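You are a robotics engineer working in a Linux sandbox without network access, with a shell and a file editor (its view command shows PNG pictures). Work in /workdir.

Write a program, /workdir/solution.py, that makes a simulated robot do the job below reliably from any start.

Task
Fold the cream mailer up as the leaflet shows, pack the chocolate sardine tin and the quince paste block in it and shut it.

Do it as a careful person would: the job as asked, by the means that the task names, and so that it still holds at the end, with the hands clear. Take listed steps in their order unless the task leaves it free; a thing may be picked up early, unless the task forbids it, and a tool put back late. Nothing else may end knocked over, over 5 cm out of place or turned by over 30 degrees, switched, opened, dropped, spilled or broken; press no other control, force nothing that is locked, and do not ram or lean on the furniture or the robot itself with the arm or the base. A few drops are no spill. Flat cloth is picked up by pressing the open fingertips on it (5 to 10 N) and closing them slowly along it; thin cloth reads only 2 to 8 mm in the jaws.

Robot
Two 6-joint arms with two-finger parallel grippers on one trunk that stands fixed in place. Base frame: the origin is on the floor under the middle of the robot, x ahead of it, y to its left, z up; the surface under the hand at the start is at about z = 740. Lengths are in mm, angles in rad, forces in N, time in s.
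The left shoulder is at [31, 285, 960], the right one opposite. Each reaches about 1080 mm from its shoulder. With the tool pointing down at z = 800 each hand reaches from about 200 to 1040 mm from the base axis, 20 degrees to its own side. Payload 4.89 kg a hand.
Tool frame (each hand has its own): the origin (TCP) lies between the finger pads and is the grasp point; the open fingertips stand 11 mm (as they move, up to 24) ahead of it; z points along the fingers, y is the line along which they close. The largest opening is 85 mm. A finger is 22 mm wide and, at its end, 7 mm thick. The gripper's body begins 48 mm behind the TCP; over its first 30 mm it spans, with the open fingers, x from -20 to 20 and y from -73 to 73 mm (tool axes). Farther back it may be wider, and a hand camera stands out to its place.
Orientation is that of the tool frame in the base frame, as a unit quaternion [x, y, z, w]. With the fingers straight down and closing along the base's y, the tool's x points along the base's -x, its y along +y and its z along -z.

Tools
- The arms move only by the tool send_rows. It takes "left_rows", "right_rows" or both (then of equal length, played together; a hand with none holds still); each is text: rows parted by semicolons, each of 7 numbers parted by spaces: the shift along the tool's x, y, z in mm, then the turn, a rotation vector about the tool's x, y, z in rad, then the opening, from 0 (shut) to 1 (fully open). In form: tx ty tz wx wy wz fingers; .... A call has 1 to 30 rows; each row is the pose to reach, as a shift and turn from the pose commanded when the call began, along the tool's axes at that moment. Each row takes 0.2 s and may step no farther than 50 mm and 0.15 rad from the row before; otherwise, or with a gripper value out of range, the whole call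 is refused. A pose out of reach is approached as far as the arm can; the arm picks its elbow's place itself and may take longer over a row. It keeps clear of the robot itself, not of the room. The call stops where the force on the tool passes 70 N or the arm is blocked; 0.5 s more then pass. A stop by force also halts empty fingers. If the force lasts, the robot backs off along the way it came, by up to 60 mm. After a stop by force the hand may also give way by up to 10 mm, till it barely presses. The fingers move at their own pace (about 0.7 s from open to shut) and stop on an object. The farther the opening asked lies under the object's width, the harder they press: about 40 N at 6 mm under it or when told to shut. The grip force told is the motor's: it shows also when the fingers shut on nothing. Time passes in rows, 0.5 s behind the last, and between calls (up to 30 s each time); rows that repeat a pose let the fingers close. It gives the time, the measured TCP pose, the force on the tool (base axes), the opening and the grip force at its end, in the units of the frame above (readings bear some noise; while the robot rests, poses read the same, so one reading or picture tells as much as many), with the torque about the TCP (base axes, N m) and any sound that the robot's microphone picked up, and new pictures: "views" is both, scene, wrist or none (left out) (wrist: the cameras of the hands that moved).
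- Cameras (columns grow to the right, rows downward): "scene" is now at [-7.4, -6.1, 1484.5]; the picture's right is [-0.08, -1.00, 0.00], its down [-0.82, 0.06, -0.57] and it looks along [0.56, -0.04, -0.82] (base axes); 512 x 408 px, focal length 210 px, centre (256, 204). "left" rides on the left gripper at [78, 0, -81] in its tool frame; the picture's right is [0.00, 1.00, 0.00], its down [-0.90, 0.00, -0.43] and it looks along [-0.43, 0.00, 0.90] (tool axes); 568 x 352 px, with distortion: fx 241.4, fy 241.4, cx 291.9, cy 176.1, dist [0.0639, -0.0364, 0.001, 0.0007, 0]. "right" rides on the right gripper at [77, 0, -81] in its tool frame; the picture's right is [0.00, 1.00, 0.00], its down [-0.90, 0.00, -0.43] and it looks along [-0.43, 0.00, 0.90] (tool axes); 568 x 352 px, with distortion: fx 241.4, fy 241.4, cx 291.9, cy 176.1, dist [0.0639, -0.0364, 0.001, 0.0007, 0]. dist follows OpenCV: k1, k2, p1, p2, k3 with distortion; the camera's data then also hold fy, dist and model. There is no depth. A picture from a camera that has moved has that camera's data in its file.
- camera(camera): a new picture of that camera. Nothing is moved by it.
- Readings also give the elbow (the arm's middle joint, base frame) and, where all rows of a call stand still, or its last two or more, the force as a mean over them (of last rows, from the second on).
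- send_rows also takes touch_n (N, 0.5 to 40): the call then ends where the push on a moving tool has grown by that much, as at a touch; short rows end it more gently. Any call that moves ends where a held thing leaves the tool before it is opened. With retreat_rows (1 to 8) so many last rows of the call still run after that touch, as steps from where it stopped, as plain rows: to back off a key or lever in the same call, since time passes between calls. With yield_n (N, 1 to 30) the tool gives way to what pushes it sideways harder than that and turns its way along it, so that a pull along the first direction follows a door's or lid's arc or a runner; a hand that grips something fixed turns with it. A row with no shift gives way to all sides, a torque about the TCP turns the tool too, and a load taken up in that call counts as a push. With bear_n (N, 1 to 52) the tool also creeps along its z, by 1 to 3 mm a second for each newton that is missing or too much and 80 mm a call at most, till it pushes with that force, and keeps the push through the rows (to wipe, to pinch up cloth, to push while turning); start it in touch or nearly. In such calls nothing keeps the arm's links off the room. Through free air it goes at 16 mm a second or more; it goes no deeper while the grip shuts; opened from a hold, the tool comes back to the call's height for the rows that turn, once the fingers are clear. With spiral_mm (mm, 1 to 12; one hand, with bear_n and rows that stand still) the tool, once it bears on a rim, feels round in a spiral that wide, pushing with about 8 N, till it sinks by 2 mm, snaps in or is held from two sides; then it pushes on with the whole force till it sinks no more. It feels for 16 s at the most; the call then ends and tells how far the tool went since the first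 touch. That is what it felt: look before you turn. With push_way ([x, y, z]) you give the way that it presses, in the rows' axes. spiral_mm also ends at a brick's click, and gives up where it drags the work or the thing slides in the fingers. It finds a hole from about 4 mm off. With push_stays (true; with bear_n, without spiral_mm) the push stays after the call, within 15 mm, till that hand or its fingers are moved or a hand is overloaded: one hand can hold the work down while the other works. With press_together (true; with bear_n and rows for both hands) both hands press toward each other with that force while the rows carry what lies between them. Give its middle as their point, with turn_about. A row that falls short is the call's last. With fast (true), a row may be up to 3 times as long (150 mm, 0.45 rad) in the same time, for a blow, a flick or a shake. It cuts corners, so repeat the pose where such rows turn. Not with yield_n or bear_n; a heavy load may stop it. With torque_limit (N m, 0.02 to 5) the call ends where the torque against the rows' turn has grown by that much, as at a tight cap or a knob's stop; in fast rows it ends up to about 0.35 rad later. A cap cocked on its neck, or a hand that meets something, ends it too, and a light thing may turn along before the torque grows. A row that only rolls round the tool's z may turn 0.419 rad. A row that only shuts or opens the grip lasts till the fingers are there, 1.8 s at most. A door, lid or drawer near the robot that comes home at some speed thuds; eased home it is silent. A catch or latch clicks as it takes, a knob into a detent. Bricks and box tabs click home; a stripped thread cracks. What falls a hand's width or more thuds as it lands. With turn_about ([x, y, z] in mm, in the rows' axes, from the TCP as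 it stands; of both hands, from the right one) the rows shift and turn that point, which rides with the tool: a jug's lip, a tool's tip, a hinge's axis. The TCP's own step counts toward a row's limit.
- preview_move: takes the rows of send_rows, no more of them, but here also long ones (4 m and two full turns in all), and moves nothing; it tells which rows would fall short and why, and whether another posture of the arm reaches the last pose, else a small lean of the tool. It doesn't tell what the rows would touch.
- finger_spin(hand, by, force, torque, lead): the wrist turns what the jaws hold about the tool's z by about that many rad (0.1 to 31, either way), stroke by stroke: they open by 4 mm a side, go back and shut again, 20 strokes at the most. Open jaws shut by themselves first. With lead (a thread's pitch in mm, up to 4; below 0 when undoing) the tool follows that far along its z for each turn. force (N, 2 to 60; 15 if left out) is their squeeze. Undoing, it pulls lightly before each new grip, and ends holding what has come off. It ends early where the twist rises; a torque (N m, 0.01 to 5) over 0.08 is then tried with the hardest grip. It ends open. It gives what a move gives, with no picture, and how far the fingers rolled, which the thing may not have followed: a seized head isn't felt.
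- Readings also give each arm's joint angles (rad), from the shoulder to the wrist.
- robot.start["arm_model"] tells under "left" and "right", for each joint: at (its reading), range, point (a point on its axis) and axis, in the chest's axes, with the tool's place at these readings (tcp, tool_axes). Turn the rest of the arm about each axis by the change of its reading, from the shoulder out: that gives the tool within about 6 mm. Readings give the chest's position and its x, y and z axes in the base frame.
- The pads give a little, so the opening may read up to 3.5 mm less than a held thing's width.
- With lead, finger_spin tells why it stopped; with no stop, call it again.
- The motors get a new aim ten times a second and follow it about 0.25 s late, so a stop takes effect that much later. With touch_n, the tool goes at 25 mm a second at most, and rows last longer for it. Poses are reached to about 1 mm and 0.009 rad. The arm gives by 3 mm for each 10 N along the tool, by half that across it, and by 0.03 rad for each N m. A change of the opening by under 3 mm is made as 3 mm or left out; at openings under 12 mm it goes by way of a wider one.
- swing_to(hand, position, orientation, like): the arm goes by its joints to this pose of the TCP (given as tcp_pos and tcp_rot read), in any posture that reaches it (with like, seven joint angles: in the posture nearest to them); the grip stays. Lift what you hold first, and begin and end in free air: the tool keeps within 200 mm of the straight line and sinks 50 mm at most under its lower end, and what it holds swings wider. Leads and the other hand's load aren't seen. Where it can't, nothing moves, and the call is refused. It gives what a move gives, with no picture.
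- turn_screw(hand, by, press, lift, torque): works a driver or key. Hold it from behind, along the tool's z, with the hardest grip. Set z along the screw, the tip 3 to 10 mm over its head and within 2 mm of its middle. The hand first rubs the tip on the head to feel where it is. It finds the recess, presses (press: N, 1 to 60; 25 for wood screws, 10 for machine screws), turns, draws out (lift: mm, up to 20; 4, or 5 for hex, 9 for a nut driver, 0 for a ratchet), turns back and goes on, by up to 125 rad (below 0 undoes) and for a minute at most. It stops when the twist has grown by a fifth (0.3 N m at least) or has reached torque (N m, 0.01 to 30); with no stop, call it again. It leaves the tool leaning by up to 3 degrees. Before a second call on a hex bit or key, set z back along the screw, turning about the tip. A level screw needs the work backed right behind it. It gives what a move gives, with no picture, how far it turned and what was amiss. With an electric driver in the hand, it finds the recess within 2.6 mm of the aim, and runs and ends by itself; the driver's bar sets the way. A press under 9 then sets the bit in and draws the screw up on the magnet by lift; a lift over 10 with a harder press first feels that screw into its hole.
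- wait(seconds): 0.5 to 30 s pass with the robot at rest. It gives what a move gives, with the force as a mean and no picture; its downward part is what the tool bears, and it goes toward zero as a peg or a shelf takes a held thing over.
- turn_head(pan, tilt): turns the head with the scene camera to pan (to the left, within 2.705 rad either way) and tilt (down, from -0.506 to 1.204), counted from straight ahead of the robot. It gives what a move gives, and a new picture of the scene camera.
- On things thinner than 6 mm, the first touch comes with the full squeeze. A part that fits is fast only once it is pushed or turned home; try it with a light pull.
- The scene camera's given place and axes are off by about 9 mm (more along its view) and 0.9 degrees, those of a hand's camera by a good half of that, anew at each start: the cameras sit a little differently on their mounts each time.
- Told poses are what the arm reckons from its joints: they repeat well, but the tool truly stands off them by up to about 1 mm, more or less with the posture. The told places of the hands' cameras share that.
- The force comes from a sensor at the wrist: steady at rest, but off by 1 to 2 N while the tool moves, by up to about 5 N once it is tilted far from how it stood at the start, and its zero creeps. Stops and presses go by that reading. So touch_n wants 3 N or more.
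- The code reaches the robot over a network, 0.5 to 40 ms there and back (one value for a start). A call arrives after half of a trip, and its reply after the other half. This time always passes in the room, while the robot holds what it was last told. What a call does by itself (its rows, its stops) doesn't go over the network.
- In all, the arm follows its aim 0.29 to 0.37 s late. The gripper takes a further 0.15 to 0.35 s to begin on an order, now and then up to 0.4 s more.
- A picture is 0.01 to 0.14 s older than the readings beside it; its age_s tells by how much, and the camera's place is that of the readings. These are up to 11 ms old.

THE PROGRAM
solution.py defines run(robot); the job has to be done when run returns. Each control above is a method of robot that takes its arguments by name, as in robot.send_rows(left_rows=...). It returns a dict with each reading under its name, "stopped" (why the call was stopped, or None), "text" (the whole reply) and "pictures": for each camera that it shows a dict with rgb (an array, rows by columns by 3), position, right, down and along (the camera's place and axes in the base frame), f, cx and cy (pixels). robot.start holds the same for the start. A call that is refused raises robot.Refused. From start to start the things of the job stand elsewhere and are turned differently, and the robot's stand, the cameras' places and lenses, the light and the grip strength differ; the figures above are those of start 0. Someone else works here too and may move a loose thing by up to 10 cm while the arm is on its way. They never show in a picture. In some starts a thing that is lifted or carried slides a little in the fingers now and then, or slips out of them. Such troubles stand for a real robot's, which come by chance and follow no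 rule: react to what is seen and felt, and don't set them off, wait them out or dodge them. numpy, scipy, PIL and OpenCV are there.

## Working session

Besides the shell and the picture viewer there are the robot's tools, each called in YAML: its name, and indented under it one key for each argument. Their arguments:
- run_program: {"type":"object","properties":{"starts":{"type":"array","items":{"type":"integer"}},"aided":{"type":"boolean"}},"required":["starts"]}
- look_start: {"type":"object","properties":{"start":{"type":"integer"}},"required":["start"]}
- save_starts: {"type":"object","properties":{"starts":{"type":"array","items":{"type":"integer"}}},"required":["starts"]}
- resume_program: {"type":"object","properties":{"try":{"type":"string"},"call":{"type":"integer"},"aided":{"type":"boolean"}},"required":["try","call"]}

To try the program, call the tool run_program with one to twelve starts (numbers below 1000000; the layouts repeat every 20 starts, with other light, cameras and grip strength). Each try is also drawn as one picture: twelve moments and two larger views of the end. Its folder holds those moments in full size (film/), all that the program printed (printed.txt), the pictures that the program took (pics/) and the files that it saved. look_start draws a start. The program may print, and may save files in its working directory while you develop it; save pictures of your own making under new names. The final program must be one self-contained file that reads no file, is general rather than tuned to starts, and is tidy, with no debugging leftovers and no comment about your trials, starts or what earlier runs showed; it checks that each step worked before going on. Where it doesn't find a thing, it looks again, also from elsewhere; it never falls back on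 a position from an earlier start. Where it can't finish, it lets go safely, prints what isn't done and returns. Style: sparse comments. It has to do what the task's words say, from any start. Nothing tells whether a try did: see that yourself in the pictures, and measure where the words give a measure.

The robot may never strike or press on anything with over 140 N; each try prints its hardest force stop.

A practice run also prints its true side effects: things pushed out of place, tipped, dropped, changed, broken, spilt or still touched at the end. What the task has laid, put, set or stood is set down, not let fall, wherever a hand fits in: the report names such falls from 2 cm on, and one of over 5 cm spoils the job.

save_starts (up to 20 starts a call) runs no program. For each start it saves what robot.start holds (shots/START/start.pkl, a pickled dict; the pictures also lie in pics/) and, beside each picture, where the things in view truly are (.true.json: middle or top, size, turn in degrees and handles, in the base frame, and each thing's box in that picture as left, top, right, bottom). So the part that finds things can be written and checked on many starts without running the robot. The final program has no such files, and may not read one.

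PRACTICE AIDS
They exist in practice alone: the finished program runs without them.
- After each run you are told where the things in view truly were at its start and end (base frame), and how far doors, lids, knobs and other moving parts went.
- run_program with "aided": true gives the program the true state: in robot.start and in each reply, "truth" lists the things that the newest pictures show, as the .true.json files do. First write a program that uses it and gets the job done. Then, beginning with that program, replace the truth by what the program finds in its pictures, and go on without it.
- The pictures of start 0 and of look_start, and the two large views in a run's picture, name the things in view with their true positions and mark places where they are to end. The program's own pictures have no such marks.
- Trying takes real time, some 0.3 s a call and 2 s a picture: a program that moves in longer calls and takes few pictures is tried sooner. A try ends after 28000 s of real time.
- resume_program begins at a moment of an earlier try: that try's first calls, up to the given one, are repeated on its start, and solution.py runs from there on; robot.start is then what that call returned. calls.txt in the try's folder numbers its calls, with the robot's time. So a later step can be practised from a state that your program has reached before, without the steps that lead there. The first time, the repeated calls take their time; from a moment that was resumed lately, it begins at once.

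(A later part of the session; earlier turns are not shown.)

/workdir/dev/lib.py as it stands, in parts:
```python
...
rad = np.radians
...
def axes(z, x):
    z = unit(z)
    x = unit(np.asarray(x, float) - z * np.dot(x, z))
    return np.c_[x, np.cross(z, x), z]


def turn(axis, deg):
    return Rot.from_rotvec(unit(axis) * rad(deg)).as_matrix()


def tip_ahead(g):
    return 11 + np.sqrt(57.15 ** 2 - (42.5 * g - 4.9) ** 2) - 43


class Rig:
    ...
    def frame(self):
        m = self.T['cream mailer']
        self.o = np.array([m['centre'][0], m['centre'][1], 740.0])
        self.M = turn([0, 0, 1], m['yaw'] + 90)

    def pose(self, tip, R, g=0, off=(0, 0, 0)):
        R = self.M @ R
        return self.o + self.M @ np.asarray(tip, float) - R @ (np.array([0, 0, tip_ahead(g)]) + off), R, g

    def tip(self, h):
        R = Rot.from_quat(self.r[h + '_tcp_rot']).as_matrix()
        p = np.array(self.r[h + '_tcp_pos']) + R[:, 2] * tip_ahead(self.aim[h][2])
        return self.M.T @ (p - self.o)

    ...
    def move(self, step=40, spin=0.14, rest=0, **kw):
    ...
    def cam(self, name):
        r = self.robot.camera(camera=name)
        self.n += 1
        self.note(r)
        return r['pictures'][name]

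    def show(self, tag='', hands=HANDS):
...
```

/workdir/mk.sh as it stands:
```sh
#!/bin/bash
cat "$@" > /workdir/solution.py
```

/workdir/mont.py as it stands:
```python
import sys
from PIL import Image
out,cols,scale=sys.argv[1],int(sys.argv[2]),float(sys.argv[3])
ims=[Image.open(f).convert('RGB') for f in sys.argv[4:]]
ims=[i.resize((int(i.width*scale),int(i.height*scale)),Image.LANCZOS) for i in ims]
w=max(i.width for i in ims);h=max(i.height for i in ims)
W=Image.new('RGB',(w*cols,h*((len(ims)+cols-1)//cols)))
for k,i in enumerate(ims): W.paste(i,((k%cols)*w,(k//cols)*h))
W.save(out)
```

run_program:
  starts: [13]
  aided: true

```text
start 13: the program ran to its end; ended at 33 s after 20 calls; force stops 0; side effects: parcel is still touched; picture: runs/003_start13/film.png
truly, at the start (base frame, mm): cream mailer middle [391.0, 104.0, 741.0], turned -90.0 degrees; chocolate sardine tin middle [390.0, -251.0, 758.0], turned -11.0 degrees; cream mailer inside top [395.0, 104.0, 743.0], turned -90.0 degrees; quince paste block middle [380.0, -344.0, 758.0], turned -4.0 degrees; cream mailer lid middle [576.0, 104.0, 741.0], turned to -0.0 degrees (shut 90.0, open 0.0); order board middle [385.0, -297.0, 744.0], turned -7.0 degrees; cream mailer back wall middle [485.0, 104.0, 741.0], turned to -0.0 degrees (shut 90.0, open 0.0); cream mailer right lid wing middle [576.0, -4.0, 741.0], turned to 0.0 degrees (shut 90.0, open 0.0); cream mailer tuck flap middle [665.0, 103.0, 741.0], turned to -0.0 degrees (shut 90.0, open 0.0); cream mailer right back ear middle [483.0, -12.0, 741.0], turned to 0.0 degrees (shut 90.0, open 0.0); cream mailer left lid wing middle [577.0, 211.0, 741.0], turned to 0.0 degrees (shut 90.0, open 0.0); leaflet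 middle [811.0, 83.0, 873.0], turned -91.0 degrees; cream mailer left back ear middle [484.0, 220.0, 741.0], turned to 0.0 degrees (shut 90.0, open 0.0); cream mailer right outer wall middle [390.0, -24.0, 741.0], turned to -0.0 degrees (shut 90.0, open 0.0); cream mailer left outer wall middle [391.0, 232.0, 741.0], turned to -0.0 degrees (shut 90.0, open 0.0); cream mailer right wall top middle [390.0, -62.0, 741.0], turned to 0.0 degrees (shut 90.0, open 0.0)
truly, at the end (base frame, mm): cream mailer middle [391.0, 104.0, 741.0], turned -90.0 degrees; chocolate sardine tin middle [390.0, -251.0, 758.0], turned -11.0 degrees; cream mailer inside top [395.0, 104.0, 743.0], turned -90.0 degrees; quince paste block middle [380.0, -344.0, 758.0], turned -4.0 degrees; cream mailer left inner wall middle [392.0, 307.0, 741.0], turned to 0.0 degrees (shut 90.0, open 0.0); cream mailer right outer wall middle [390.0, -24.0, 741.0], turned to -0.0 degrees (shut 90.0, open 0.0); cream mailer left wall top middle [392.0, 270.0, 741.0], turned to -0.0 degrees (shut 90.0, open 0.0); cream mailer back wall middle [485.0, 104.0, 741.0], turned to -0.0 degrees (shut 90.0, open 0.0); cream mailer front wall middle [298.0, 105.0, 741.0], turned to 0.0 degrees (shut 90.0, open 0.0); cream mailer right front ear middle [298.0, -12.0, 741.0], turned to -0.0 degrees (shut 90.0, open 0.0); cream mailer right wall top middle [390.0, -62.0, 741.0], turned to 0.0 degrees (shut 90.0, open 0.0); cream mailer left outer wall middle [391.0, 232.0, 741.0], turned to -0.0 degrees (shut 90.0, open 0.0); cream mailer right inner wall middle [390.0, -99.0, 741.0], turned to 0.0 degrees (shut 90.0, open 0.0); cream mailer left front ear middle [299.0, 221.0, 742.0], turned to 0.0 degrees (shut 90.0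, open 0.0); cream mailer left back ear middle [484.0, 220.0, 742.0], turned to 0.0 degrees (shut 90.0, open 0.0); cream mailer lid middle [576.0, 104.0, 741.0], turned to 0.0 degrees (shut 90.0, open 0.0)
truly, parts that move: cream mailer lid turns from 90 (shut) to 0 (open) degrees: -0 at the start, -0 to -0 on the way, 0 at the end; cream mailer back wall turns from 90 (shut) to 0 (open) degrees: -0 at the start, -0 to -0 on the way, -0 at the end; cream mailer right lid wing turns from 90 (shut) to 0 (open) degrees: 0 at the start, 0 to 0 on the way, 0 at the end; cream mailer tuck flap turns from 90 (shut) to 0 (open) degrees: -0 at the start, -0 to -0 on the way, -0 at the end; cream mailer right back ear turns from 90 (shut) to 0 (open) degrees: 0 at the start, 0 to 0 on the way, 0 at the end; cream mailer left lid wing turns from 90 (shut) to 0 (open) degrees: 0 at the start, 0 to 0 on the way, 0 at the end; cream mailer left back ear turns from 90 (shut) to 0 (open) degrees: 0 at the start, 0 to 0 on the way, 0 at the end; cream mailer right outer wall turns from 90 (shut) to 0 (open) degrees: -0 at the start, -0 to -0 on the way, -0 at the end
#1 above L[-0.5 269.9 60.3] F[0.3 0.1 0.5] R[-0.4 -39.9 79.9] F[0.7 0.1 1.5] M[0 0 1] y-90 t0 
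None
#2  L[-0.2 270.0 12.1] F[-0.2 0.0 0.6] R[0.3 -40.6 14.9] F[0.6 -0.4 1.7] M[0 0 1] y-90 t0 
stopped in row 15 (left hand): the force on the tool changed by as much as was asked; the commanded pose now lies on the row's line, as far along as the tool got
#3 table L[-0.4 269.9 -0.9] F[-0.2 -0.1 0.7] R[0.2 -40.4 15.0] F[0.5 -0.6 1.7] M[0 0 1] y-90 t0 
#5  L[0.1 214.7 11.7] F[0.1 0.2 0.7] R[0.2 -40.4 15.0] F[0.8 -0.5 1.4] M[0 0 1] y-90 t0 
stopped in row 12 (left hand): the force on the tool changed by as much as was asked; the commanded pose now lies on the row's line, as far along as the tool got
#6 card L[0.0 214.7 2.2] F[0.1 0.4 0.6] R[0.2 -40.4 15.0] F[0.5 -0.4 1.4] M[0 0 2] y-90 t0 
#8  L[-0.1 270.2 12.1] F[0.0 -0.2 0.6] R[0.2 -40.3 15.0] F[0.6 -0.4 1.3] M[0 0 2] y-90 t0 
stopped in row 17 (right hand): the force on the tool changed by as much as was asked; the commanded pose now lies on the row's line, as far along as the tool got
#9 hold L[-0.1 270.0 12.0] F[-0.3 -0.1 0.5] R[0.4 -40.1 3.2] F[0.4 -0.1 3.8] M[0 0 1] y-90 t0 
#10 z4 L[0.2 269.9 4.2] F[0.2 0.0 0.7] M[0 0 1] y-90 t0 
#11 z3 L[0.2 270.1 3.2] F[0.0 0.4 0.9] M[0 0 1] y-90 t0 
#12 z2 L[0.2 270.3 2.1] F[-0.4 0.4 0.7] M[0 0 1] y-90 t0 
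#13 z1 L[0.1 270.0 1.2] F[-0.2 0.1 0.6] M[0 0 1] y-90 t0 
#14 z0 L[-0.1 270.3 0.2] F[-0.2 0.1 1.1] M[0 0 1] y-90 t0 
#15 z-1 L[-0.1 270.1 -1.0] F[-0.1 -0.4 1.0] M[0 0 1] y-90 t0 
#16 z-2 L[0.0 270.1 -1.2] F[-0.6 -0.1 3.2] M[0 0 1] y-90 t0 
time: 32.5
left_tcp_pos: [391.3, 374.0, 765.9]
left_tcp_rot: [-0.003, 1.0, 0.002, -0.001]
left_contact_force: [-0.3, 0.2, 0.4]
left_mean force: [-0.38, 0.01, 0.55]
left_wrist_torque: [-0.03, -0.05, 0.0]
left_opening: 0.0
left_grip_force: 25.8
left_joint angles: [-0.272, 0.182, 0.0, 2.621, 2.803, 1.574, -0.265]
left_elbow: [136.0, 434.1, 1378.0]
right_tcp_pos: [391.5, 53.3, 765.8]
right_tcp_rot: [0.001, 0.976, 0.217, -0.001]
right_contact_force: [0.7, 0.5, 4.1]
right_mean force: [0.63, 0.48, 4.17]
right_wrist_torque: [-0.05, 0.12, 0.04]
right_opening: 0.0
right_grip_force: 23.7
right_joint angles: [0.567, 0.559, 0.0, 2.169, 2.972, 1.204, 0.616]
right_elbow: [246.0, -292.9, 1320.0]
left joints allow a turn about the tool's z of: [2.793, -3.316]
chest position: [0.1, -0.1, 960.0]
chest axes: [[1.0, 0.0, 0.0], [0.0, 1.0, 0.0], [0.0, 0.0, 1.0]]
head pan, tilt: [-0.065, 1.061]
```

```bash
cd /workdir; ls runs/003_start13/pics/*.png runs/003_start13/film | tr '\n' ' '; python mont.py /tmp/a.png 2 1.4 $(ls runs/003_start13/pics/*.png | tail -3) runs/003_start13/film/11*
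```

```text
runs/003_start13/pics/000_left.png runs/003_start13/pics/000_right.png runs/003_start13/pics/000_scene.png runs/003_start13/pics/001_left.png runs/003_start13/pics/001_right.png runs/003_start13/pics/001_scene.png runs/003_start13/pics/023_right.png runs/003_start13/pics/024_scene.png runs/003_start13/pics/025_left.png  runs/003_start13/film: 00_0s.png 01_4s.png 02_4s.png 03_9s.png 04_14s.png 05_20s.png 06_20s.png 07_26s.png 08_32s.png 09_32s.png 10_32s.png 11_33s.png 
```

View /tmp/a.png

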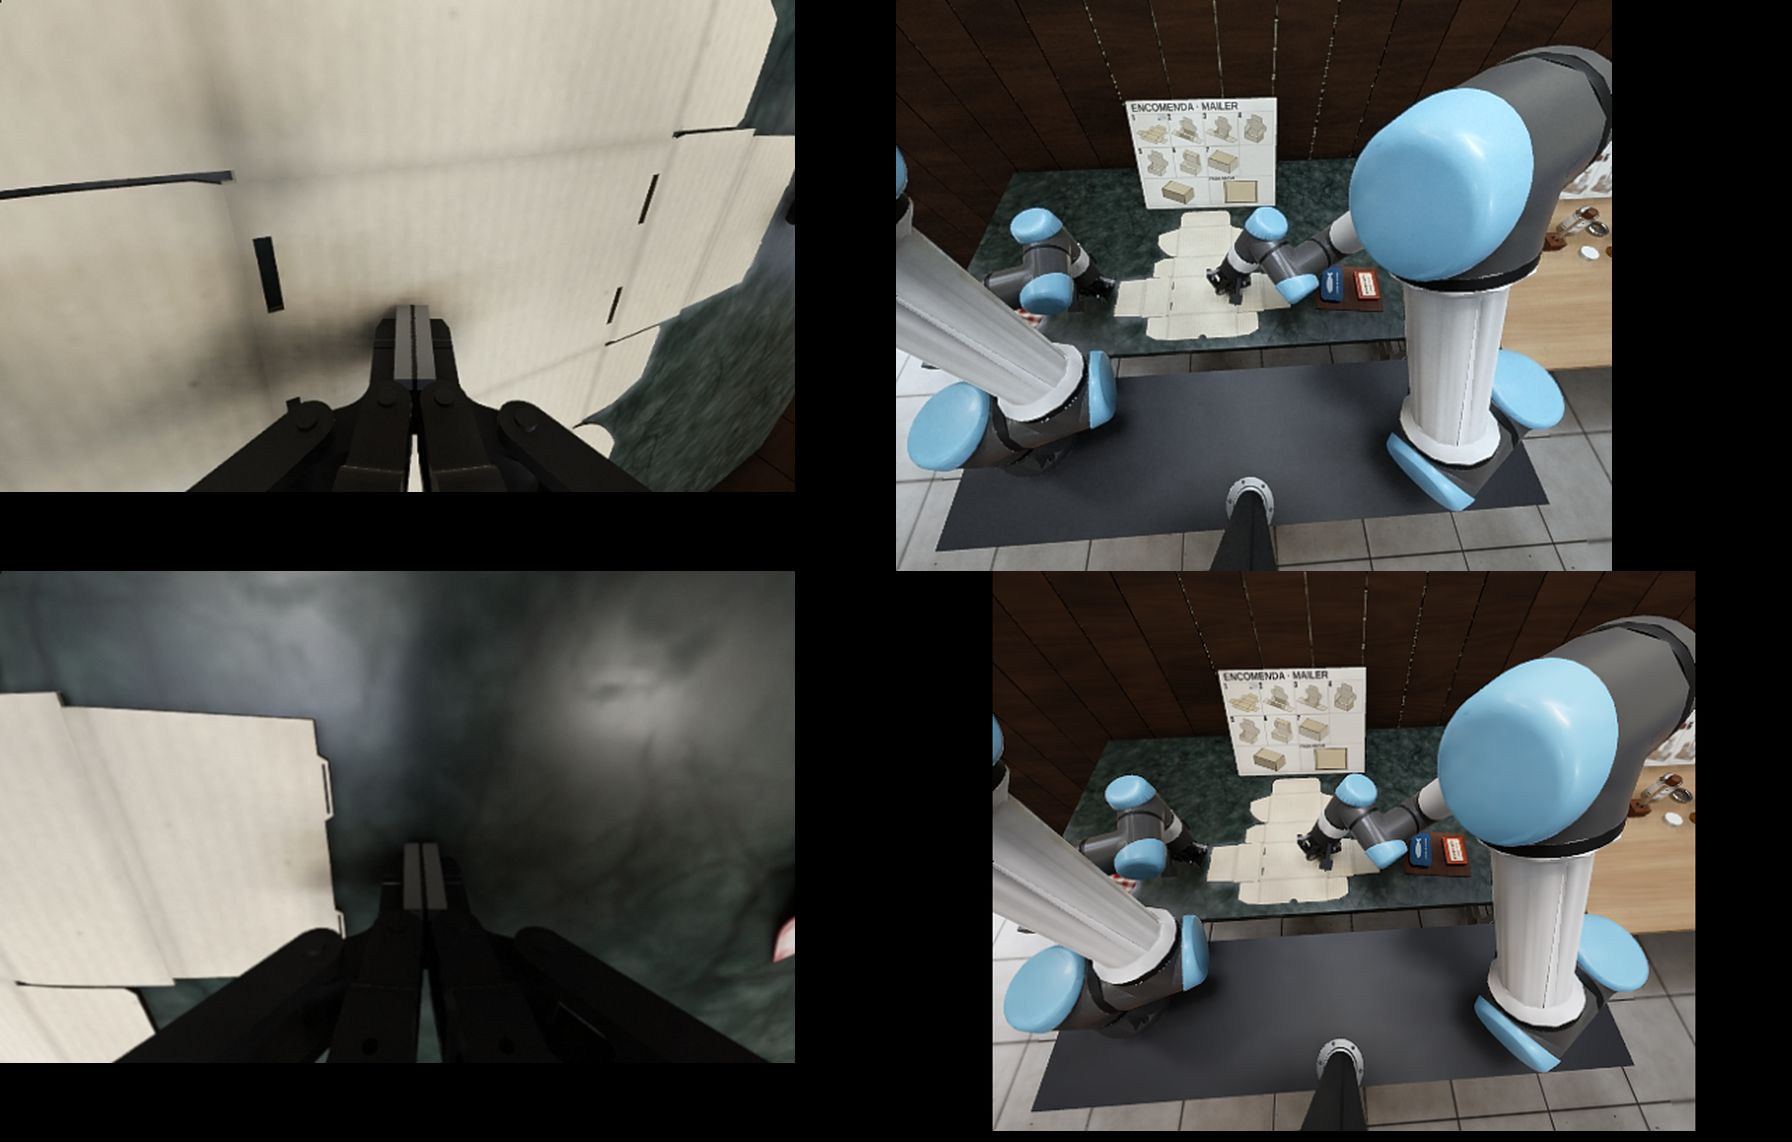

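```bash
cd /workdir; sed -i 's/return 11 + np.sqrt(57.15 \*\* 2 - (42.5 \* g - 4.9) \*\* 2) - 43/return 11 + 0.92 * (np.sqrt(57.15 ** 2 - (42.5 * g - 4.9) ** 2) - 43)/' dev/lib.py
cat > dev/e2.py <<'E'

def run(robot):
    b = Rig(robot); b.frame()
    D = axes([0,0,-1],[-1,0,0])
    RH = turn([0,1,0],25) @ turn([1,0,0],15) @ D
    b.move(right=b.pose([20,-50,80],RH), left=b.pose([-150,55,60],D), rest=2)
    b.move(right=b.pose([20,-50,15],RH), left=b.pose([-150,55,8],D), rest=2, views='both'); b.show()
    b.move(right=b.pose([20,-50,-3],RH), step=1, touch_n=8); b.show('hold')
    p,R,g=b.aim['right']; b.move(right=(p-[0,0,3],R,g),rest=2); b.show('hold')
    b.move(left=b.pose([-150,55,0.7],D),rest=2); b.show()
    b.move(left=b.pose([-130,55,0.7],D),step=1,touch_n=3); b.show('edge')
    x0=b.tip('left')[0]; r=-59-(x0+11)-1.5
    def at(a,r=r): return b.pose([-59-r*np.cos(rad(a))-11,55,0.7+r*np.sin(rad(a))],D)
    b.move(left=at(0),rest=2); b.show('push')
    for a in (3,6,10,15,20,25,30,35,40):
        b.move(left=at(a),step=2,rest=2); b.show('a%d'%a)
    b.cam('left');b.cam('right')
    b.move(left=at(40,r+30),rest=2); b.show('rel')
    robot.wait(seconds=5); b.move(left=at(40,r+30),rest=2,views='both'); b.show('rel')
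E
./mk.sh dev/lib.py dev/e2.py
```

```text
(no output)
```

run_program:
  starts: [13]
  aided: true

```text
start 13: the program ran to its end; ended at 39 s after 21 calls; force stops 0; side effects: parcel is still touched; picture: runs/004_start13/film.png
truly, at the start (base frame, mm): cream mailer middle [391.0, 104.0, 741.0], turned -90.0 degrees; chocolate sardine tin middle [390.0, -251.0, 758.0], turned -11.0 degrees; cream mailer inside top [395.0, 104.0, 743.0], turned -90.0 degrees; quince paste block middle [380.0, -344.0, 758.0], turned -4.0 degrees; cream mailer lid middle [576.0, 104.0, 741.0], turned to -0.0 degrees (shut 90.0, open 0.0); order board middle [385.0, -297.0, 744.0], turned -7.0 degrees; cream mailer back wall middle [485.0, 104.0, 741.0], turned to -0.0 degrees (shut 90.0, open 0.0); cream mailer right lid wing middle [576.0, -4.0, 741.0], turned to 0.0 degrees (shut 90.0, open 0.0); cream mailer tuck flap middle [665.0, 103.0, 741.0], turned to -0.0 degrees (shut 90.0, open 0.0); cream mailer right back ear middle [483.0, -12.0, 741.0], turned to 0.0 degrees (shut 90.0, open 0.0); cream mailer left lid wing middle [577.0, 211.0, 741.0], turned to 0.0 degrees (shut 90.0, open 0.0); leaflet middle [811.0, 83.0, 873.0], turned -91.0 degrees; cream mailer left back ear middle [484.0, 220.0, 741.0], turned to 0.0 degrees (shut 90.0, open 0.0); cream mailer right outer wall middle [390.0, -24.0, 741.0], turned to -0.0 degrees (shut 90.0, open 0.0); cream mailer left outer wall middle [391.0, 232.0, 741.0], turned to -0.0 degrees (shut 90.0, open 0.0); cream mailer right wall top middle [390.0, -62.0, 741.0], turned to 0.0 degrees (shut 90.0, open 0.0)
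truly, at the end (base frame, mm): cream mailer middle [392.0, 104.0, 741.0], turned -91.0 degrees; chocolate sardine tin middle [390.0, -251.0, 758.0], turned -11.0 degrees; cream mailer inside top [396.0, 104.0, 743.0], turned -91.0 degrees; quince paste block middle [380.0, -344.0, 758.0], turned -4.0 degrees; cream mailer right outer wall middle [391.0, -24.0, 741.0], turned to -0.0 degrees (shut 90.0, open 0.0); cream mailer back wall middle [486.0, 103.0, 741.0], turned to -0.0 degrees (shut 90.0, open 0.0); cream mailer right back ear middle [483.0, -13.0, 742.0], turned to 0.0 degrees (shut 90.0, open 0.0); cream mailer front wall middle [299.0, 106.0, 742.0], turned to 0.4 degrees (shut 90.0, open 0.0); cream mailer right wall top middle [390.0, -61.0, 741.0], turned to -0.0 degrees (shut 90.0, open 0.0); cream mailer left front ear middle [302.0, 222.0, 742.0], turned to 0.0 degrees (shut 90.0, open 0.0); cream mailer right front ear middle [299.0, -11.0, 742.0], turned to 0.0 degrees (shut 90.0, open 0.0); cream mailer right inner wall middle [390.0, -99.0, 741.0], turned to 0.0 degrees (shut 90.0, open 0.0); cream mailer right lid wing middle [577.0, -6.0, 742.0], turned to 0.0 degrees (shut 90.0, open 0.0); cream mailer lid middle [578.0, 102.0, 741.0], turned to 0.0 degrees (shut 90.0, open 0.0); cream mailer left outer wall middle [394.0, 232.0, 741.0], turned to -0.0 degrees (shut 90.0, open 0.0); cream mailer left back ear middle [486.0, 220.0, 742.0], turned to 0.0 degrees (shut 90.0, open 0.0)
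truly, parts that move: cream mailer lid turns from 90 (shut) to 0 (open) degrees: -0 at the start, -0 to -0 on the way, 0 at the end; cream mailer back wall turns from 90 (shut) to 0 (open) degrees: -0 at the start, -0 to -0 on the way, -0 at the end; cream mailer right lid wing turns from 90 (shut) to 0 (open) degrees: 0 at the start, 0 to 0 on the way, 0 at the end; cream mailer tuck flap turns from 90 (shut) to 0 (open) degrees: -0 at the start, -0 to -0 on the way, -0 at the end; cream mailer right back ear turns from 90 (shut) to 0 (open) degrees: 0 at the start, 0 to 0 on the way, 0 at the end; cream mailer left lid wing turns from 90 (shut) to 0 (open) degrees: 0 at the start, 0 to 0 on the way, 0 at the end; cream mailer left back ear turns from 90 (shut) to 0 (open) degrees: 0 at the start, 0 to 0 on the way, 0 at the end; cream mailer right outer wall turns from 90 (shut) to 0 (open) degrees: -0 at the start, -0 to -0 on the way, -0 at the end
#2  L[-149.8 55.1 7.9] F[-0.4 -0.3 0.6] R[20.4 -50.1 15.1] F[-0.5 -0.2 1.5] M[0 0 1] y-90 t0 
#3 hold L[-150.0 55.2 8.0] F[-0.3 -0.1 0.7] R[20.4 -50.2 8.3] F[-0.9 0.0 3.1] M[0 0 1] y-90 t0 
#4 hold L[-150.0 55.2 8.1] F[-0.2 -0.1 0.5] R[20.4 -50.2 7.8] F[-2.7 -0.7 9.5] M[0 0 1] y-90 t0 
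#5  L[-150.3 55.1 0.8] F[-0.4 -0.1 0.2] R[20.4 -50.2 7.7] F[-2.6 -0.7 9.6] M[0 0 1] y-90 t0 
#6 edge L[-137.9 55.6 0.4] F[-1.0 0.4 0.6] R[21.0 -50.3 8.2] F[0.0 -0.1 3.7] M[1 0 1] y-90 t0 
#7 push L[-137.1 54.7 0.7] F[-2.2 1.1 0.5] R[21.0 -50.4 8.3] F[0.2 -0.4 3.5] M[1 0 1] y-91 t0 
#8 a3 L[-137.0 54.8 4.1] F[-0.7 0.1 0.0] R[20.9 -50.3 8.2] F[-0.2 -0.2 3.4] M[1 0 1] y-91 t0 
#9 a6 L[-136.1 54.7 8.4] F[-0.2 0.2 0.1] R[20.9 -50.3 8.2] F[-0.1 -0.3 3.5] M[1 0 1] y-91 t0 
#10 a10 L[-135.4 54.6 12.2] F[-0.5 0.4 0.3] R[20.9 -50.3 8.2] F[0.1 0.0 3.6] M[1 0 1] y-91 t0 
#11 a15 L[-134.6 54.6 18.2] F[-0.5 0.4 0.3] R[20.9 -50.3 8.2] F[-0.2 0.0 3.7] M[1 0 1] y-91 t0 
#12 a20 L[-132.5 54.5 23.8] F[-0.4 0.0 0.2] R[20.9 -50.3 8.2] F[-0.5 -0.2 3.7] M[1 0 1] y-91 t0 
#13 a25 L[-130.5 54.2 29.6] F[-0.3 0.1 0.2] R[20.9 -50.3 8.2] F[-0.2 -0.1 3.3] M[1 0 1] y-91 t0 
#14 a30 L[-128.0 54.2 34.5] F[-0.5 0.4 0.1] R[20.9 -50.3 8.2] F[-0.4 0.0 3.6] M[1 0 1] y-91 t0 
#15 a35 L[-124.4 54.5 38.6] F[-0.6 0.0 0.0] R[20.9 -50.3 8.2] F[-0.4 -0.1 3.6] M[1 0 1] y-91 t0 
#16 a40 L[-121.2 54.4 43.6] F[-0.1 -0.3 -0.2] R[20.9 -50.3 8.2] F[-0.7 0.0 3.6] M[1 0 1] y-91 t0 
#19 rel L[-144.0 54.8 62.6] F[-0.2 -0.5 0.1] R[20.7 -50.3 8.2] F[-0.9 -0.5 3.9] M[1 0 1] y-91 t0 
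#20 rel L[-144.0 54.8 62.6] F[-0.2 0.1 0.1] R[20.7 -50.3 8.2] F[-1.0 -0.4 3.7] M[1 0 1] y-91 t0
```

```bash
cd /workdir; cat > dev/e2.py <<'E'

def run(robot):
    b = Rig(robot); b.frame()
    D = axes([0,0,-1],[-1,0,0])
    RH = turn([0,1,0],25) @ turn([1,0,0],15) @ D
    b.move(right=b.pose([30,20,80],RH), left=b.pose([-150,35,60],D), rest=2)
    b.move(right=b.pose([30,20,12],RH), left=b.pose([-150,35,8],D), rest=2, views='both'); b.show()
    b.move(right=b.pose([30,20,1],RH), step=3, rest=2); b.show('hold')
    b.move(left=b.pose([-150,35,0.5],D),rest=2); b.show()
    r=69-2.0
    def at(a,r=r): return b.pose([-59-r*np.cos(rad(a))-11,35,0.5+r*np.sin(rad(a))],D)
    b.move(left=at(0,70),step=3,rest=2); b.show('push')
    b.move(left=at(0,68.5),step=3,rest=2); b.show('push')
    b.move(left=at(0),step=3,rest=2); b.show('push')
    for a in (1,2,3,6,10,15,20,25,30,35,40):
        b.move(left=at(a),step=2,rest=2); b.show('a%d'%a)
    b.cam('left');b.cam('right')
    b.move(left=at(40,r+30),rest=2); b.show('rel')
    robot.wait(seconds=5); b.move(left=at(40,r+30),rest=2,views='both'); b.show('rel')
E
./mk.sh dev/lib.py dev/e2.py
```

```text
(no output)
```

run_program:
  starts: [13]
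  aided: true

```text
start 13: the program ran to its end; ended at 39 s after 23 calls; force stops 0; side effects: parcel is still touched; picture: runs/005_start13/film.png
truly, at the start (base frame, mm): cream mailer middle [391.0, 104.0, 741.0], turned -90.0 degrees; chocolate sardine tin middle [390.0, -251.0, 758.0], turned -11.0 degrees; cream mailer inside top [395.0, 104.0, 743.0], turned -90.0 degrees; quince paste block middle [380.0, -344.0, 758.0], turned -4.0 degrees; cream mailer lid middle [576.0, 104.0, 741.0], turned to -0.0 degrees (shut 90.0, open 0.0); order board middle [385.0, -297.0, 744.0], turned -7.0 degrees; cream mailer back wall middle [485.0, 104.0, 741.0], turned to -0.0 degrees (shut 90.0, open 0.0); cream mailer right lid wing middle [576.0, -4.0, 741.0], turned to 0.0 degrees (shut 90.0, open 0.0); cream mailer tuck flap middle [665.0, 103.0, 741.0], turned to -0.0 degrees (shut 90.0, open 0.0); cream mailer right back ear middle [483.0, -12.0, 741.0], turned to 0.0 degrees (shut 90.0, open 0.0); cream mailer left lid wing middle [577.0, 211.0, 741.0], turned to 0.0 degrees (shut 90.0, open 0.0); leaflet middle [811.0, 83.0, 873.0], turned -91.0 degrees; cream mailer left back ear middle [484.0, 220.0, 741.0], turned to 0.0 degrees (shut 90.0, open 0.0); cream mailer right outer wall middle [390.0, -24.0, 741.0], turned to -0.0 degrees (shut 90.0, open 0.0); cream mailer left outer wall middle [391.0, 232.0, 741.0], turned to -0.0 degrees (shut 90.0, open 0.0); cream mailer right wall top middle [390.0, -62.0, 741.0], turned to 0.0 degrees (shut 90.0, open 0.0)
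truly, at the end (base frame, mm): cream mailer middle [391.0, 104.0, 741.0], turned -90.0 degrees; chocolate sardine tin middle [390.0, -251.0, 758.0], turned -11.0 degrees; cream mailer inside top [395.0, 104.0, 743.0], turned -90.0 degrees; quince paste block middle [380.0, -344.0, 758.0], turned -4.0 degrees; cream mailer back wall middle [485.0, 104.0, 741.0], turned to 0.0 degrees (shut 90.0, open 0.0); cream mailer front wall middle [298.0, 105.0, 742.0], turned to 1.0 degrees (shut 90.0, open 0.0); cream mailer left back ear middle [484.0, 220.0, 742.0], turned to 0.0 degrees (shut 90.0, open 0.0); cream mailer left outer wall middle [392.0, 232.0, 741.0], turned to 0.0 degrees (shut 90.0, open 0.0); cream mailer left front ear middle [300.0, 221.0, 742.0], turned to -0.0 degrees (shut 90.0, open 0.0); cream mailer right back ear middle [483.0, -12.0, 742.0], turned to 0.0 degrees (shut 90.0, open 0.0); cream mailer lid middle [577.0, 104.0, 741.0], turned to -0.0 degrees (shut 90.0, open 0.0); cream mailer right outer wall middle [391.0, -24.0, 741.0], turned to 0.0 degrees (shut 90.0, open 0.0); cream mailer left wall top middle [392.0, 270.0, 742.0], turned to -0.0 degrees (shut 90.0, open 0.0); cream mailer left lid wing middle [577.0, 211.0, 741.0], turned to 0.0 degrees (shut 90.0, open 0.0); cream mailer right front ear middle [299.0, -12.0, 742.0], turned to -0.0 degrees (shut 90.0, open 0.0); cream mailer right wall top middle [391.0, -61.0, 742.0], turned to -0.0 degrees (shut 90.0, open 0.0)
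truly, parts that move: cream mailer lid turns from 90 (shut) to 0 (open) degrees: -0 at the start, -0 to -0 on the way, -0 at the end; cream mailer back wall turns from 90 (shut) to 0 (open) degrees: -0 at the start, -0 to -0 on the way, 0 at the end; cream mailer right lid wing turns from 90 (shut) to 0 (open) degrees: 0 at the start, 0 to 0 on the way, 0 at the end; cream mailer tuck flap turns from 90 (shut) to 0 (open) degrees: -0 at the start, -0 to -0 on the way, -0 at the end; cream mailer right back ear turns from 90 (shut) to 0 (open) degrees: 0 at the start, 0 to 0 on the way, 0 at the end; cream mailer left lid wing turns from 90 (shut) to 0 (open) degrees: 0 at the start, 0 to 0 on the way, 0 at the end; cream mailer left back ear turns from 90 (shut) to 0 (open) degrees: 0 at the start, 0 to 0 on the way, 0 at the end; cream mailer right outer wall turns from 90 (shut) to 0 (open) degrees: -0 at the start, -0 to -0 on the way, 0 at the end
#2  L[-150.3 35.0 8.2] F[-0.1 0.1 0.8] R[30.0 20.2 12.2] F[-0.4 0.2 1.7] M[0 0 1] y-90 t0 
#3 hold L[-150.4 34.9 8.4] F[-0.6 -0.2 0.9] R[29.9 20.0 7.5] F[-4.5 -1.9 17.8] M[0 0 1] y-90 t0 
#4  L[-150.9 34.7 0.5] F[0.0 0.2 0.6] R[29.9 20.0 7.5] F[-4.6 -2.1 17.6] M[0 0 1] y-90 t0 
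#5 push L[-140.6 34.2 0.8] F[-0.8 0.3 0.9] R[29.9 20.0 7.5] F[-4.6 -1.9 17.9] M[0 0 1] y-90 t0 
#6 push L[-138.8 34.9 0.8] F[-0.5 0.7 0.8] R[29.9 20.0 7.5] F[-4.6 -2.0 17.9] M[0 0 1] y-90 t0 
#7 push L[-138.5 34.9 0.9] F[-4.1 0.4 1.1] R[29.9 20.0 7.5] F[-4.6 -1.8 17.8] M[0 0 1] y-90 t0 
#8 a1 L[-138.5 35.0 1.7] F[-3.1 0.4 -0.1] R[30.0 20.1 7.5] F[-4.3 -1.9 17.7] M[0 0 1] y-90 t0 fw=1
#9 a2 L[-138.3 35.0 2.6] F[-3.0 0.3 -0.2] R[30.0 20.1 7.5] F[-4.2 -2.0 17.9] M[0 0 1] y-90 t0 fw=1
#10 a3 L[-138.3 34.9 3.9] F[-3.1 -0.1 -0.5] R[30.0 20.1 7.5] F[-4.2 -1.5 17.7] M[0 0 1] y-90 t0 fw=2
#11 a6 L[-136.7 34.8 7.6] F[-0.4 0.1 0.4] R[30.1 20.1 7.5] F[-3.9 -1.5 17.7] M[0 0 1] y-90 t0 fw=1
#12 a10 L[-136.0 34.7 12.4] F[-0.2 0.4 0.5] R[30.1 20.1 7.5] F[-3.9 -1.6 17.7] M[0 0 1] y-90 t0 fw=1
#13 a15 L[-135.1 34.4 17.3] F[-0.2 0.2 0.5] R[30.1 20.1 7.5] F[-3.7 -1.7 17.8] M[0 0 1] y-90 t0 fw=1
#14 a20 L[-133.5 34.1 23.3] F[0.0 0.2 0.2] R[30.1 20.1 7.5] F[-3.9 -1.7 18.0] M[0 0 1] y-90 t0 fw=1
#15 a25 L[-131.1 34.7 29.2] F[-0.3 0.4 0.5] R[30.1 20.1 7.5] F[-4.1 -1.4 17.8] M[0 0 1] y-90 t0 fw=1
#16 a30 L[-128.1 34.2 34.2] F[-0.1 0.3 0.4] R[30.1 20.1 7.5] F[-3.9 -1.6 17.9] M[0 0 1] y-90 t0 fw=1
#17 a35 L[-125.1 34.5 39.2] F[-0.7 -0.8 0.1] R[30.2 20.1 7.5] F[-3.7 -1.7 17.7] M[0 0 1] y-90 t0 fw=1
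#18 a40 L[-121.5 34.8 43.9] F[-0.5 -0.2 0.2] R[30.2 20.1 7.5] F[-4.2 -1.5 17.7] M[0 0 1] y-90 t0 fw=1
#21 rel L[-144.6 34.9 62.7] F[0.0 -0.4 0.3] R[30.2 20.1 7.5] F[-4.6 -2.1 17.9] M[0 0 1] y-90 t0 fw=1
#22 rel L[-144.5 34.9 62.6] F[-0.1 -0.4 0.2] R[30.3 20.2 7.5] F[-4.2 -2.1 18.2] M[0 0 1] y-90 t0 fw=1
```

```bash
cd /workdir; cat > dev/e2.py <<'E'

def run(robot):
    b = Rig(robot); b.frame()
    D = axes([0,0,-1],[-1,0,0])
    RH = turn([0,1,0],25) @ turn([1,0,0],15) @ D
    b.move(right=b.pose([30,20,80],RH), left=b.pose([-150,35,60],D), rest=2)
    b.move(right=b.pose([30,20,12],RH), left=b.pose([-150,35,8],D), rest=2, views='both'); b.show()
    b.move(right=b.pose([30,20,-5],RH), step=3, rest=2); b.show('hold')
    b.move(left=b.pose([-150,35,0.5],D),rest=2); b.show()
    r=69-4.5
    def at(a,r=r): return b.pose([-59-r*np.cos(rad(a))-11,35,0.5+r*np.sin(rad(a))],D)
    b.move(left=at(0,70),step=3,rest=2); b.show('push')
    b.move(left=at(0),step=3,rest=2); b.show('push')
    for a in (3,6,10,15,20,25,30,35,40):
        b.move(left=at(a),step=3); b.show('a%d'%a)
    b.cam('left');b.cam('right')
    b.move(left=at(40,r+30),rest=2); b.show('rel')
    robot.wait(seconds=5); b.move(left=at(40,r+30),rest=2,views='both'); b.show('rel')
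E
./mk.sh dev/lib.py dev/e2.py
```

```text
(no output)
```

run_program:
  starts: [13]
  aided: true

```text
start 13: the program ran to its end; ended at 30 s after 20 calls; force stops 0; side effects: parcel is still touched; picture: runs/006_start13/film.png
truly, at the start (base frame, mm): cream mailer middle [391.0, 104.0, 741.0], turned -90.0 degrees; chocolate sardine tin middle [390.0, -251.0, 758.0], turned -11.0 degrees; cream mailer inside top [395.0, 104.0, 743.0], turned -90.0 degrees; quince paste block middle [380.0, -344.0, 758.0], turned -4.0 degrees; cream mailer lid middle [576.0, 104.0, 741.0], turned to -0.0 degrees (shut 90.0, open 0.0); order board middle [385.0, -297.0, 744.0], turned -7.0 degrees; cream mailer back wall middle [485.0, 104.0, 741.0], turned to -0.0 degrees (shut 90.0, open 0.0); cream mailer right lid wing middle [576.0, -4.0, 741.0], turned to 0.0 degrees (shut 90.0, open 0.0); cream mailer tuck flap middle [665.0, 103.0, 741.0], turned to -0.0 degrees (shut 90.0, open 0.0); cream mailer right back ear middle [483.0, -12.0, 741.0], turned to 0.0 degrees (shut 90.0, open 0.0); cream mailer left lid wing middle [577.0, 211.0, 741.0], turned to 0.0 degrees (shut 90.0, open 0.0); leaflet middle [811.0, 83.0, 873.0], turned -91.0 degrees; cream mailer left back ear middle [484.0, 220.0, 741.0], turned to 0.0 degrees (shut 90.0, open 0.0); cream mailer right outer wall middle [390.0, -24.0, 741.0], turned to -0.0 degrees (shut 90.0, open 0.0); cream mailer left outer wall middle [391.0, 232.0, 741.0], turned to -0.0 degrees (shut 90.0, open 0.0); cream mailer right wall top middle [390.0, -62.0, 741.0], turned to 0.0 degrees (shut 90.0, open 0.0)
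truly, at the end (base frame, mm): cream mailer middle [392.0, 105.0, 741.0], turned -90.0 degrees; chocolate sardine tin middle [390.0, -251.0, 758.0], turned -11.0 degrees; cream mailer inside top [396.0, 105.0, 743.0], turned -90.0 degrees; quince paste block middle [380.0, -344.0, 758.0], turned -4.0 degrees; cream mailer back wall middle [486.0, 104.0, 741.0], turned to 0.0 degrees (shut 90.0, open 0.0); cream mailer front wall middle [299.0, 105.0, 742.0], turned to -0.0 degrees (shut 90.0, open 0.0); cream mailer left back ear middle [485.0, 220.0, 742.0], turned to 0.0 degrees (shut 90.0, open 0.0); cream mailer left outer wall middle [393.0, 233.0, 742.0], turned to 0.0 degrees (shut 90.0, open 0.0); cream mailer left front ear middle [301.0, 222.0, 742.0], turned to 0.0 degrees (shut 90.0, open 0.0); cream mailer right back ear middle [484.0, -12.0, 742.0], turned to 0.0 degrees (shut 90.0, open 0.0); cream mailer lid middle [578.0, 103.0, 742.0], turned to -0.0 degrees (shut 90.0, open 0.0); cream mailer right outer wall middle [391.0, -23.0, 742.0], turned to 0.0 degrees (shut 90.0, open 0.0); cream mailer left wall top middle [393.0, 271.0, 742.0], turned to -0.0 degrees (shut 90.0, open 0.0); cream mailer left lid wing middle [579.0, 211.0, 742.0], turned to 0.0 degrees (shut 90.0, open 0.0); cream mailer right front ear middle [299.0, -11.0, 742.0], turned to -0.0 degrees (shut 90.0, open 0.0); cream mailer right wall top middle [391.0, -61.0, 742.0], turned to -0.0 degrees (shut 90.0, open 0.0)
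truly, parts that move: cream mailer lid turns from 90 (shut) to 0 (open) degrees: -0 at the start, -0 to -0 on the way, -0 at the end; cream mailer back wall turns from 90 (shut) to 0 (open) degrees: -0 at the start, -0 to -0 on the way, 0 at the end; cream mailer right lid wing turns from 90 (shut) to 0 (open) degrees: 0 at the start, 0 to 0 on the way, 0 at the end; cream mailer tuck flap turns from 90 (shut) to 0 (open) degrees: -0 at the start, -0 to -0 on the way, -0 at the end; cream mailer right back ear turns from 90 (shut) to 0 (open) degrees: 0 at the start, 0 to 0 on the way, 0 at the end; cream mailer left lid wing turns from 90 (shut) to 0 (open) degrees: 0 at the start, 0 to 0 on the way, 0 at the end; cream mailer left back ear turns from 90 (shut) to 0 (open) degrees: 0 at the start, 0 to 0 on the way, 0 at the end; cream mailer right outer wall turns from 90 (shut) to 0 (open) degrees: -0 at the start, -0 to -0 on the way, 0 at the end
#2  L[-149.7 34.5 8.2] F[-0.8 -0.1 0.6] R[30.2 19.6 11.9] F[-0.3 -0.2 2.0] M[0 0 1] y-90 t0 
#3 hold L[-150.3 34.5 8.3] F[-0.4 0.0 0.9] R[30.5 19.6 7.1] F[-8.7 -4.4 33.6] M[0 0 1] y-90 t0 
#4  L[-151.0 35.0 0.5] F[-0.3 -0.4 0.5] R[30.5 19.7 7.1] F[-8.7 -4.4 33.8] M[0 0 1] y-90 t0 
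#5 push L[-140.4 34.5 0.6] F[-0.5 -0.3 0.5] R[30.5 19.7 7.1] F[-8.6 -4.1 33.4] M[0 0 1] y-90 t0 
#6 push L[-138.3 34.8 0.6] F[-9.7 -0.3 3.0] R[30.6 19.7 7.1] F[-7.7 -4.0 33.1] M[0 0 1] y-90 t0 
#7 a3 L[-137.6 35.3 2.7] F[-7.9 0.1 -0.9] R[31.3 19.7 7.2] F[-6.1 -4.0 32.9] M[1 0 1] y-90 t0 fw=2
#8 a6 L[-137.5 35.3 6.4] F[-6.4 -0.7 -1.0] R[31.3 19.7 7.2] F[-6.1 -4.2 32.6] M[1 0 1] y-90 t0 fw=5
#9 a10 L[-136.6 35.4 11.0] F[-6.3 -0.3 -1.0] R[31.4 19.7 7.2] F[-5.9 -4.2 32.8] M[1 1 1] y-90 t0 fw=8
#10 a15 L[-132.6 35.0 17.1] F[-0.2 0.0 0.1] R[31.6 19.7 7.2] F[-5.7 -4.3 32.6] M[1 1 1] y-90 t0 
#11 a20 L[-131.0 34.6 22.5] F[-0.2 -0.3 0.1] R[31.6 19.7 7.2] F[-5.3 -4.0 32.7] M[1 1 1] y-90 t0 
#12 a25 L[-128.9 34.2 27.6] F[-0.3 0.0 -0.1] R[31.6 19.7 7.2] F[-5.4 -3.9 32.4] M[1 1 1] y-90 t0 
#13 a30 L[-126.6 34.5 33.0] F[-0.4 -0.1 0.3] R[31.6 19.7 7.2] F[-5.5 -3.7 32.7] M[1 1 1] y-90 t0 
#14 a35 L[-123.5 35.1 38.0] F[-0.7 0.0 0.5] R[31.6 19.7 7.2] F[-5.4 -3.9 32.6] M[1 1 1] y-90 t0 
#15 a40 L[-119.9 34.5 42.3] F[-0.6 0.2 0.1] R[31.6 19.7 7.2] F[-5.2 -4.1 32.3] M[1 1 1] y-90 t0 
#18 rel L[-143.1 34.5 61.2] F[-0.2 -0.4 0.1] R[31.6 19.8 7.2] F[-5.7 -3.6 32.5] M[1 1 1] y-90 t0 
#19 rel L[-143.0 34.5 61.2] F[-0.2 0.2 -0.2] R[31.7 19.8 7.2] F[-5.6 -3.3 32.6] M[1 1 1] y-90 t0
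```

```bash
cd /workdir; cat > dev/e2.py <<'E'

def run(robot):
    b = Rig(robot); b.frame()
    D = axes([0,0,-1],[-1,0,0])
    RH = turn([0,1,0],25) @ turn([1,0,0],15) @ D
    b.move(right=b.pose([30,20,80],RH), left=b.pose([-150,35,60],D), rest=2)
    b.move(right=b.pose([30,20,12],RH), left=b.pose([-150,35,8],D), rest=2, views='both'); b.show()
    b.move(right=b.pose([30,20,-5],RH), step=3, rest=2); b.show('hold')
    b.move(left=b.pose([-150,35,0.2],D),rest=2); b.show()
    r=69-5.5
    def at(a,r=r): return b.pose([-59-r*np.cos(rad(a))-11,35,0.2+r*np.sin(rad(a))],D)
    b.move(left=at(0,70),step=5); 
    b.move(left=[at(a) for a in (0,5,10,15,20)]); b.show('a20')
    b.move(left=[at(a) for a in (25,30,35,40)]); b.show('a40')
    b.move(left=at(40,r+30),rest=2); b.show('rel')
    robot.wait(seconds=5); b.move(left=at(40,r+30),rest=2,views='both'); b.show('rel')
    b.move(left=b.pose([-150,35,0.2],D),rest=2); b.show()
    b.move(left=at(0,70),step=5); 
    b.move(left=[at(a) for a in (0,0,10,20,30,40)]); b.show('a40')
    b.move(left=at(40,r+30),rest=2); b.show('rel')
E
./mk.sh dev/lib.py dev/e2.py
```

```text
(no output)
```

run_program:
  starts: [13]
  aided: true

```text
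start 13: the program ran to its end; ended at 27 s after 14 calls; force stops 0; side effects: parcel is still touched; picture: runs/007_start13/film.png
truly, at the start (base frame, mm): cream mailer middle [391.0, 104.0, 741.0], turned -90.0 degrees; chocolate sardine tin middle [390.0, -251.0, 758.0], turned -11.0 degrees; cream mailer inside top [395.0, 104.0, 743.0], turned -90.0 degrees; quince paste block middle [380.0, -344.0, 758.0], turned -4.0 degrees; cream mailer lid middle [576.0, 104.0, 741.0], turned to -0.0 degrees (shut 90.0, open 0.0); order board middle [385.0, -297.0, 744.0], turned -7.0 degrees; cream mailer back wall middle [485.0, 104.0, 741.0], turned to -0.0 degrees (shut 90.0, open 0.0); cream mailer right lid wing middle [576.0, -4.0, 741.0], turned to 0.0 degrees (shut 90.0, open 0.0); cream mailer tuck flap middle [665.0, 103.0, 741.0], turned to -0.0 degrees (shut 90.0, open 0.0); cream mailer right back ear middle [483.0, -12.0, 741.0], turned to 0.0 degrees (shut 90.0, open 0.0); cream mailer left lid wing middle [577.0, 211.0, 741.0], turned to 0.0 degrees (shut 90.0, open 0.0); leaflet middle [811.0, 83.0, 873.0], turned -91.0 degrees; cream mailer left back ear middle [484.0, 220.0, 741.0], turned to 0.0 degrees (shut 90.0, open 0.0); cream mailer right outer wall middle [390.0, -24.0, 741.0], turned to -0.0 degrees (shut 90.0, open 0.0); cream mailer left outer wall middle [391.0, 232.0, 741.0], turned to -0.0 degrees (shut 90.0, open 0.0); cream mailer right wall top middle [390.0, -62.0, 741.0], turned to 0.0 degrees (shut 90.0, open 0.0)
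truly, at the end (base frame, mm): cream mailer middle [393.0, 105.0, 741.0], turned -91.0 degrees; chocolate sardine tin middle [390.0, -251.0, 758.0], turned -11.0 degrees; cream mailer inside top [397.0, 105.0, 743.0], turned -91.0 degrees; quince paste block middle [380.0, -344.0, 758.0], turned -4.0 degrees; cream mailer back wall middle [487.0, 104.0, 742.0], turned to 0.0 degrees (shut 90.0, open 0.0); cream mailer front wall middle [300.0, 105.0, 742.0], turned to 0.1 degrees (shut 90.0, open 0.0); cream mailer left back ear middle [486.0, 220.0, 742.0], turned to 0.0 degrees (shut 90.0, open 0.0); cream mailer left outer wall middle [394.0, 233.0, 742.0], turned to 0.0 degrees (shut 90.0, open 0.0); cream mailer left front ear middle [302.0, 222.0, 742.0], turned to 0.0 degrees (shut 90.0, open 0.0); cream mailer right back ear middle [484.0, -13.0, 742.0], turned to 0.0 degrees (shut 90.0, open 0.0); cream mailer lid middle [578.0, 103.0, 742.0], turned to -0.0 degrees (shut 90.0, open 0.0); cream mailer right outer wall middle [392.0, -23.0, 742.0], turned to 0.0 degrees (shut 90.0, open 0.0); cream mailer left wall top middle [395.0, 270.0, 742.0], turned to -0.0 degrees (shut 90.0, open 0.0); cream mailer left lid wing middle [580.0, 210.0, 742.0], turned to 0.0 degrees (shut 90.0, open 0.0); cream mailer right front ear middle [300.0, -11.0, 742.0], turned to 0.0 degrees (shut 90.0, open 0.0); cream mailer right wall top middle [391.0, -61.0, 742.0], turned to -0.0 degrees (shut 90.0, open 0.0)
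truly, parts that move: cream mailer lid turns from 90 (shut) to 0 (open) degrees: -0 at the start, -0 to -0 on the way, -0 at the end; cream mailer back wall turns from 90 (shut) to 0 (open) degrees: -0 at the start, -0 to -0 on the way, 0 at the end; cream mailer right lid wing turns from 90 (shut) to 0 (open) degrees: 0 at the start, 0 to 0 on the way, 0 at the end; cream mailer tuck flap turns from 90 (shut) to 0 (open) degrees: -0 at the start, -0 to -0 on the way, -0 at the end; cream mailer right back ear turns from 90 (shut) to 0 (open) degrees: 0 at the start, 0 to 0 on the way, 0 at the end; cream mailer left lid wing turns from 90 (shut) to 0 (open) degrees: 0 at the start, 0 to 0 on the way, 0 at the end; cream mailer left back ear turns from 90 (shut) to 0 (open) degrees: 0 at the start, 0 to 0 on the way, 0 at the end; cream mailer right outer wall turns from 90 (shut) to 0 (open) degrees: -0 at the start, -0 to -0 on the way, 0 at the end
#2  L[-150.3 35.0 8.2] F[-0.1 0.1 0.8] R[30.0 20.2 12.2] F[-0.4 0.2 1.7] M[0 0 1] y-90 t0 
#3 hold L[-150.6 34.8 8.5] F[-0.5 -0.1 0.6] R[29.9 20.0 7.3] F[-8.7 -4.8 33.4] M[0 0 1] y-90 t0 
#4  L[-151.1 34.5 0.3] F[-0.4 -0.4 0.4] R[30.0 20.0 7.3] F[-8.7 -4.6 33.7] M[0 0 1] y-90 t0 
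#6 a20 L[-130.0 34.9 21.9] F[-0.4 0.0 -0.2] R[31.7 19.8 7.1] F[-5.5 -5.0 32.6] M[2 0 1] y-91 t0 
#7 a40 L[-119.3 34.8 41.0] F[-0.4 -0.3 -0.4] R[31.7 19.9 7.1] F[-5.5 -5.1 32.6] M[2 0 1] y-91 t0 
#8 rel L[-142.3 34.7 60.5] F[-0.3 0.4 0.1] R[31.7 19.9 7.1] F[-5.9 -4.9 32.8] M[2 0 1] y-91 t0 
#9 rel L[-142.2 34.7 60.4] F[-0.7 0.4 0.1] R[31.8 19.9 7.1] F[-5.6 -4.5 32.6] M[2 1 1] y-91 t0 
#10  L[-150.8 34.6 0.8] F[-0.2 -0.3 0.5] R[31.8 20.0 7.1] F[-5.3 -4.7 32.9] M[2 1 1] y-91 t0 
#12 a40 L[-119.5 35.0 41.2] F[-0.7 0.3 -0.1] R[31.9 20.0 7.1] F[-5.4 -4.5 33.0] M[2 1 1] y-91 t0 
#13 rel L[-142.3 34.7 60.0] F[-0.7 -0.1 0.3] R[31.9 20.0 7.1] F[-5.6 -4.1 32.5] M[2 1 1] y-91 t0
```

```bash
cd /workdir; cat > dev/e3.py <<'E'
import pickle
def run(robot):
    b = Rig(robot); b.frame()
    D = axes([0,0,-1],[-1,0,0])
    RC = axes([0,0.9,-0.43],[0,-0.43,-0.9])
    RC = axes([0,0.9,-0.43],[0,0.43,0.9])
    RC = axes([0,0.9,0.0],[0,0,1])
    out=[]
    b.move(left=b.pose([0,60,150],D), right=b.pose([0,-120,210],RC,1), rest=3)
    for R,g in ((D,0),(turn([0,0,1],-90)@D,0),(turn([0,0,1],-90)@D,1),(D,1)):
        b.move(left=b.pose([0,60,150],R,g), rest=5); b.show()
        out.append((b.r['left_tcp_pos'],b.r['left_tcp_rot'],b.cam('right')))
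    for R,g in ((D,0),(turn([0,0,1],-90)@D,0),(turn([0,0,1],-90)@D,1)):
        b.move(left=b.pose([0,60,150],R,g), right=b.pose([0,-20,130],RC,1),rest=5); b.show()
        out.append((b.r['left_tcp_pos'],b.r['left_tcp_rot'],b.cam('right')))
    pickle.dump(out,open('g.pkl','wb'))
E
sed -i 's/RC = axes(\[0,0.9,0.0\],\[0,0,1\])/RC = axes([0,0.9,-0.1],[0,0,1])/; s/\[0,-20,130\]/[0,-45,130]/' dev/e3.py
./mk.sh dev/lib.py dev/e3.py
```

```text
(no output)
```

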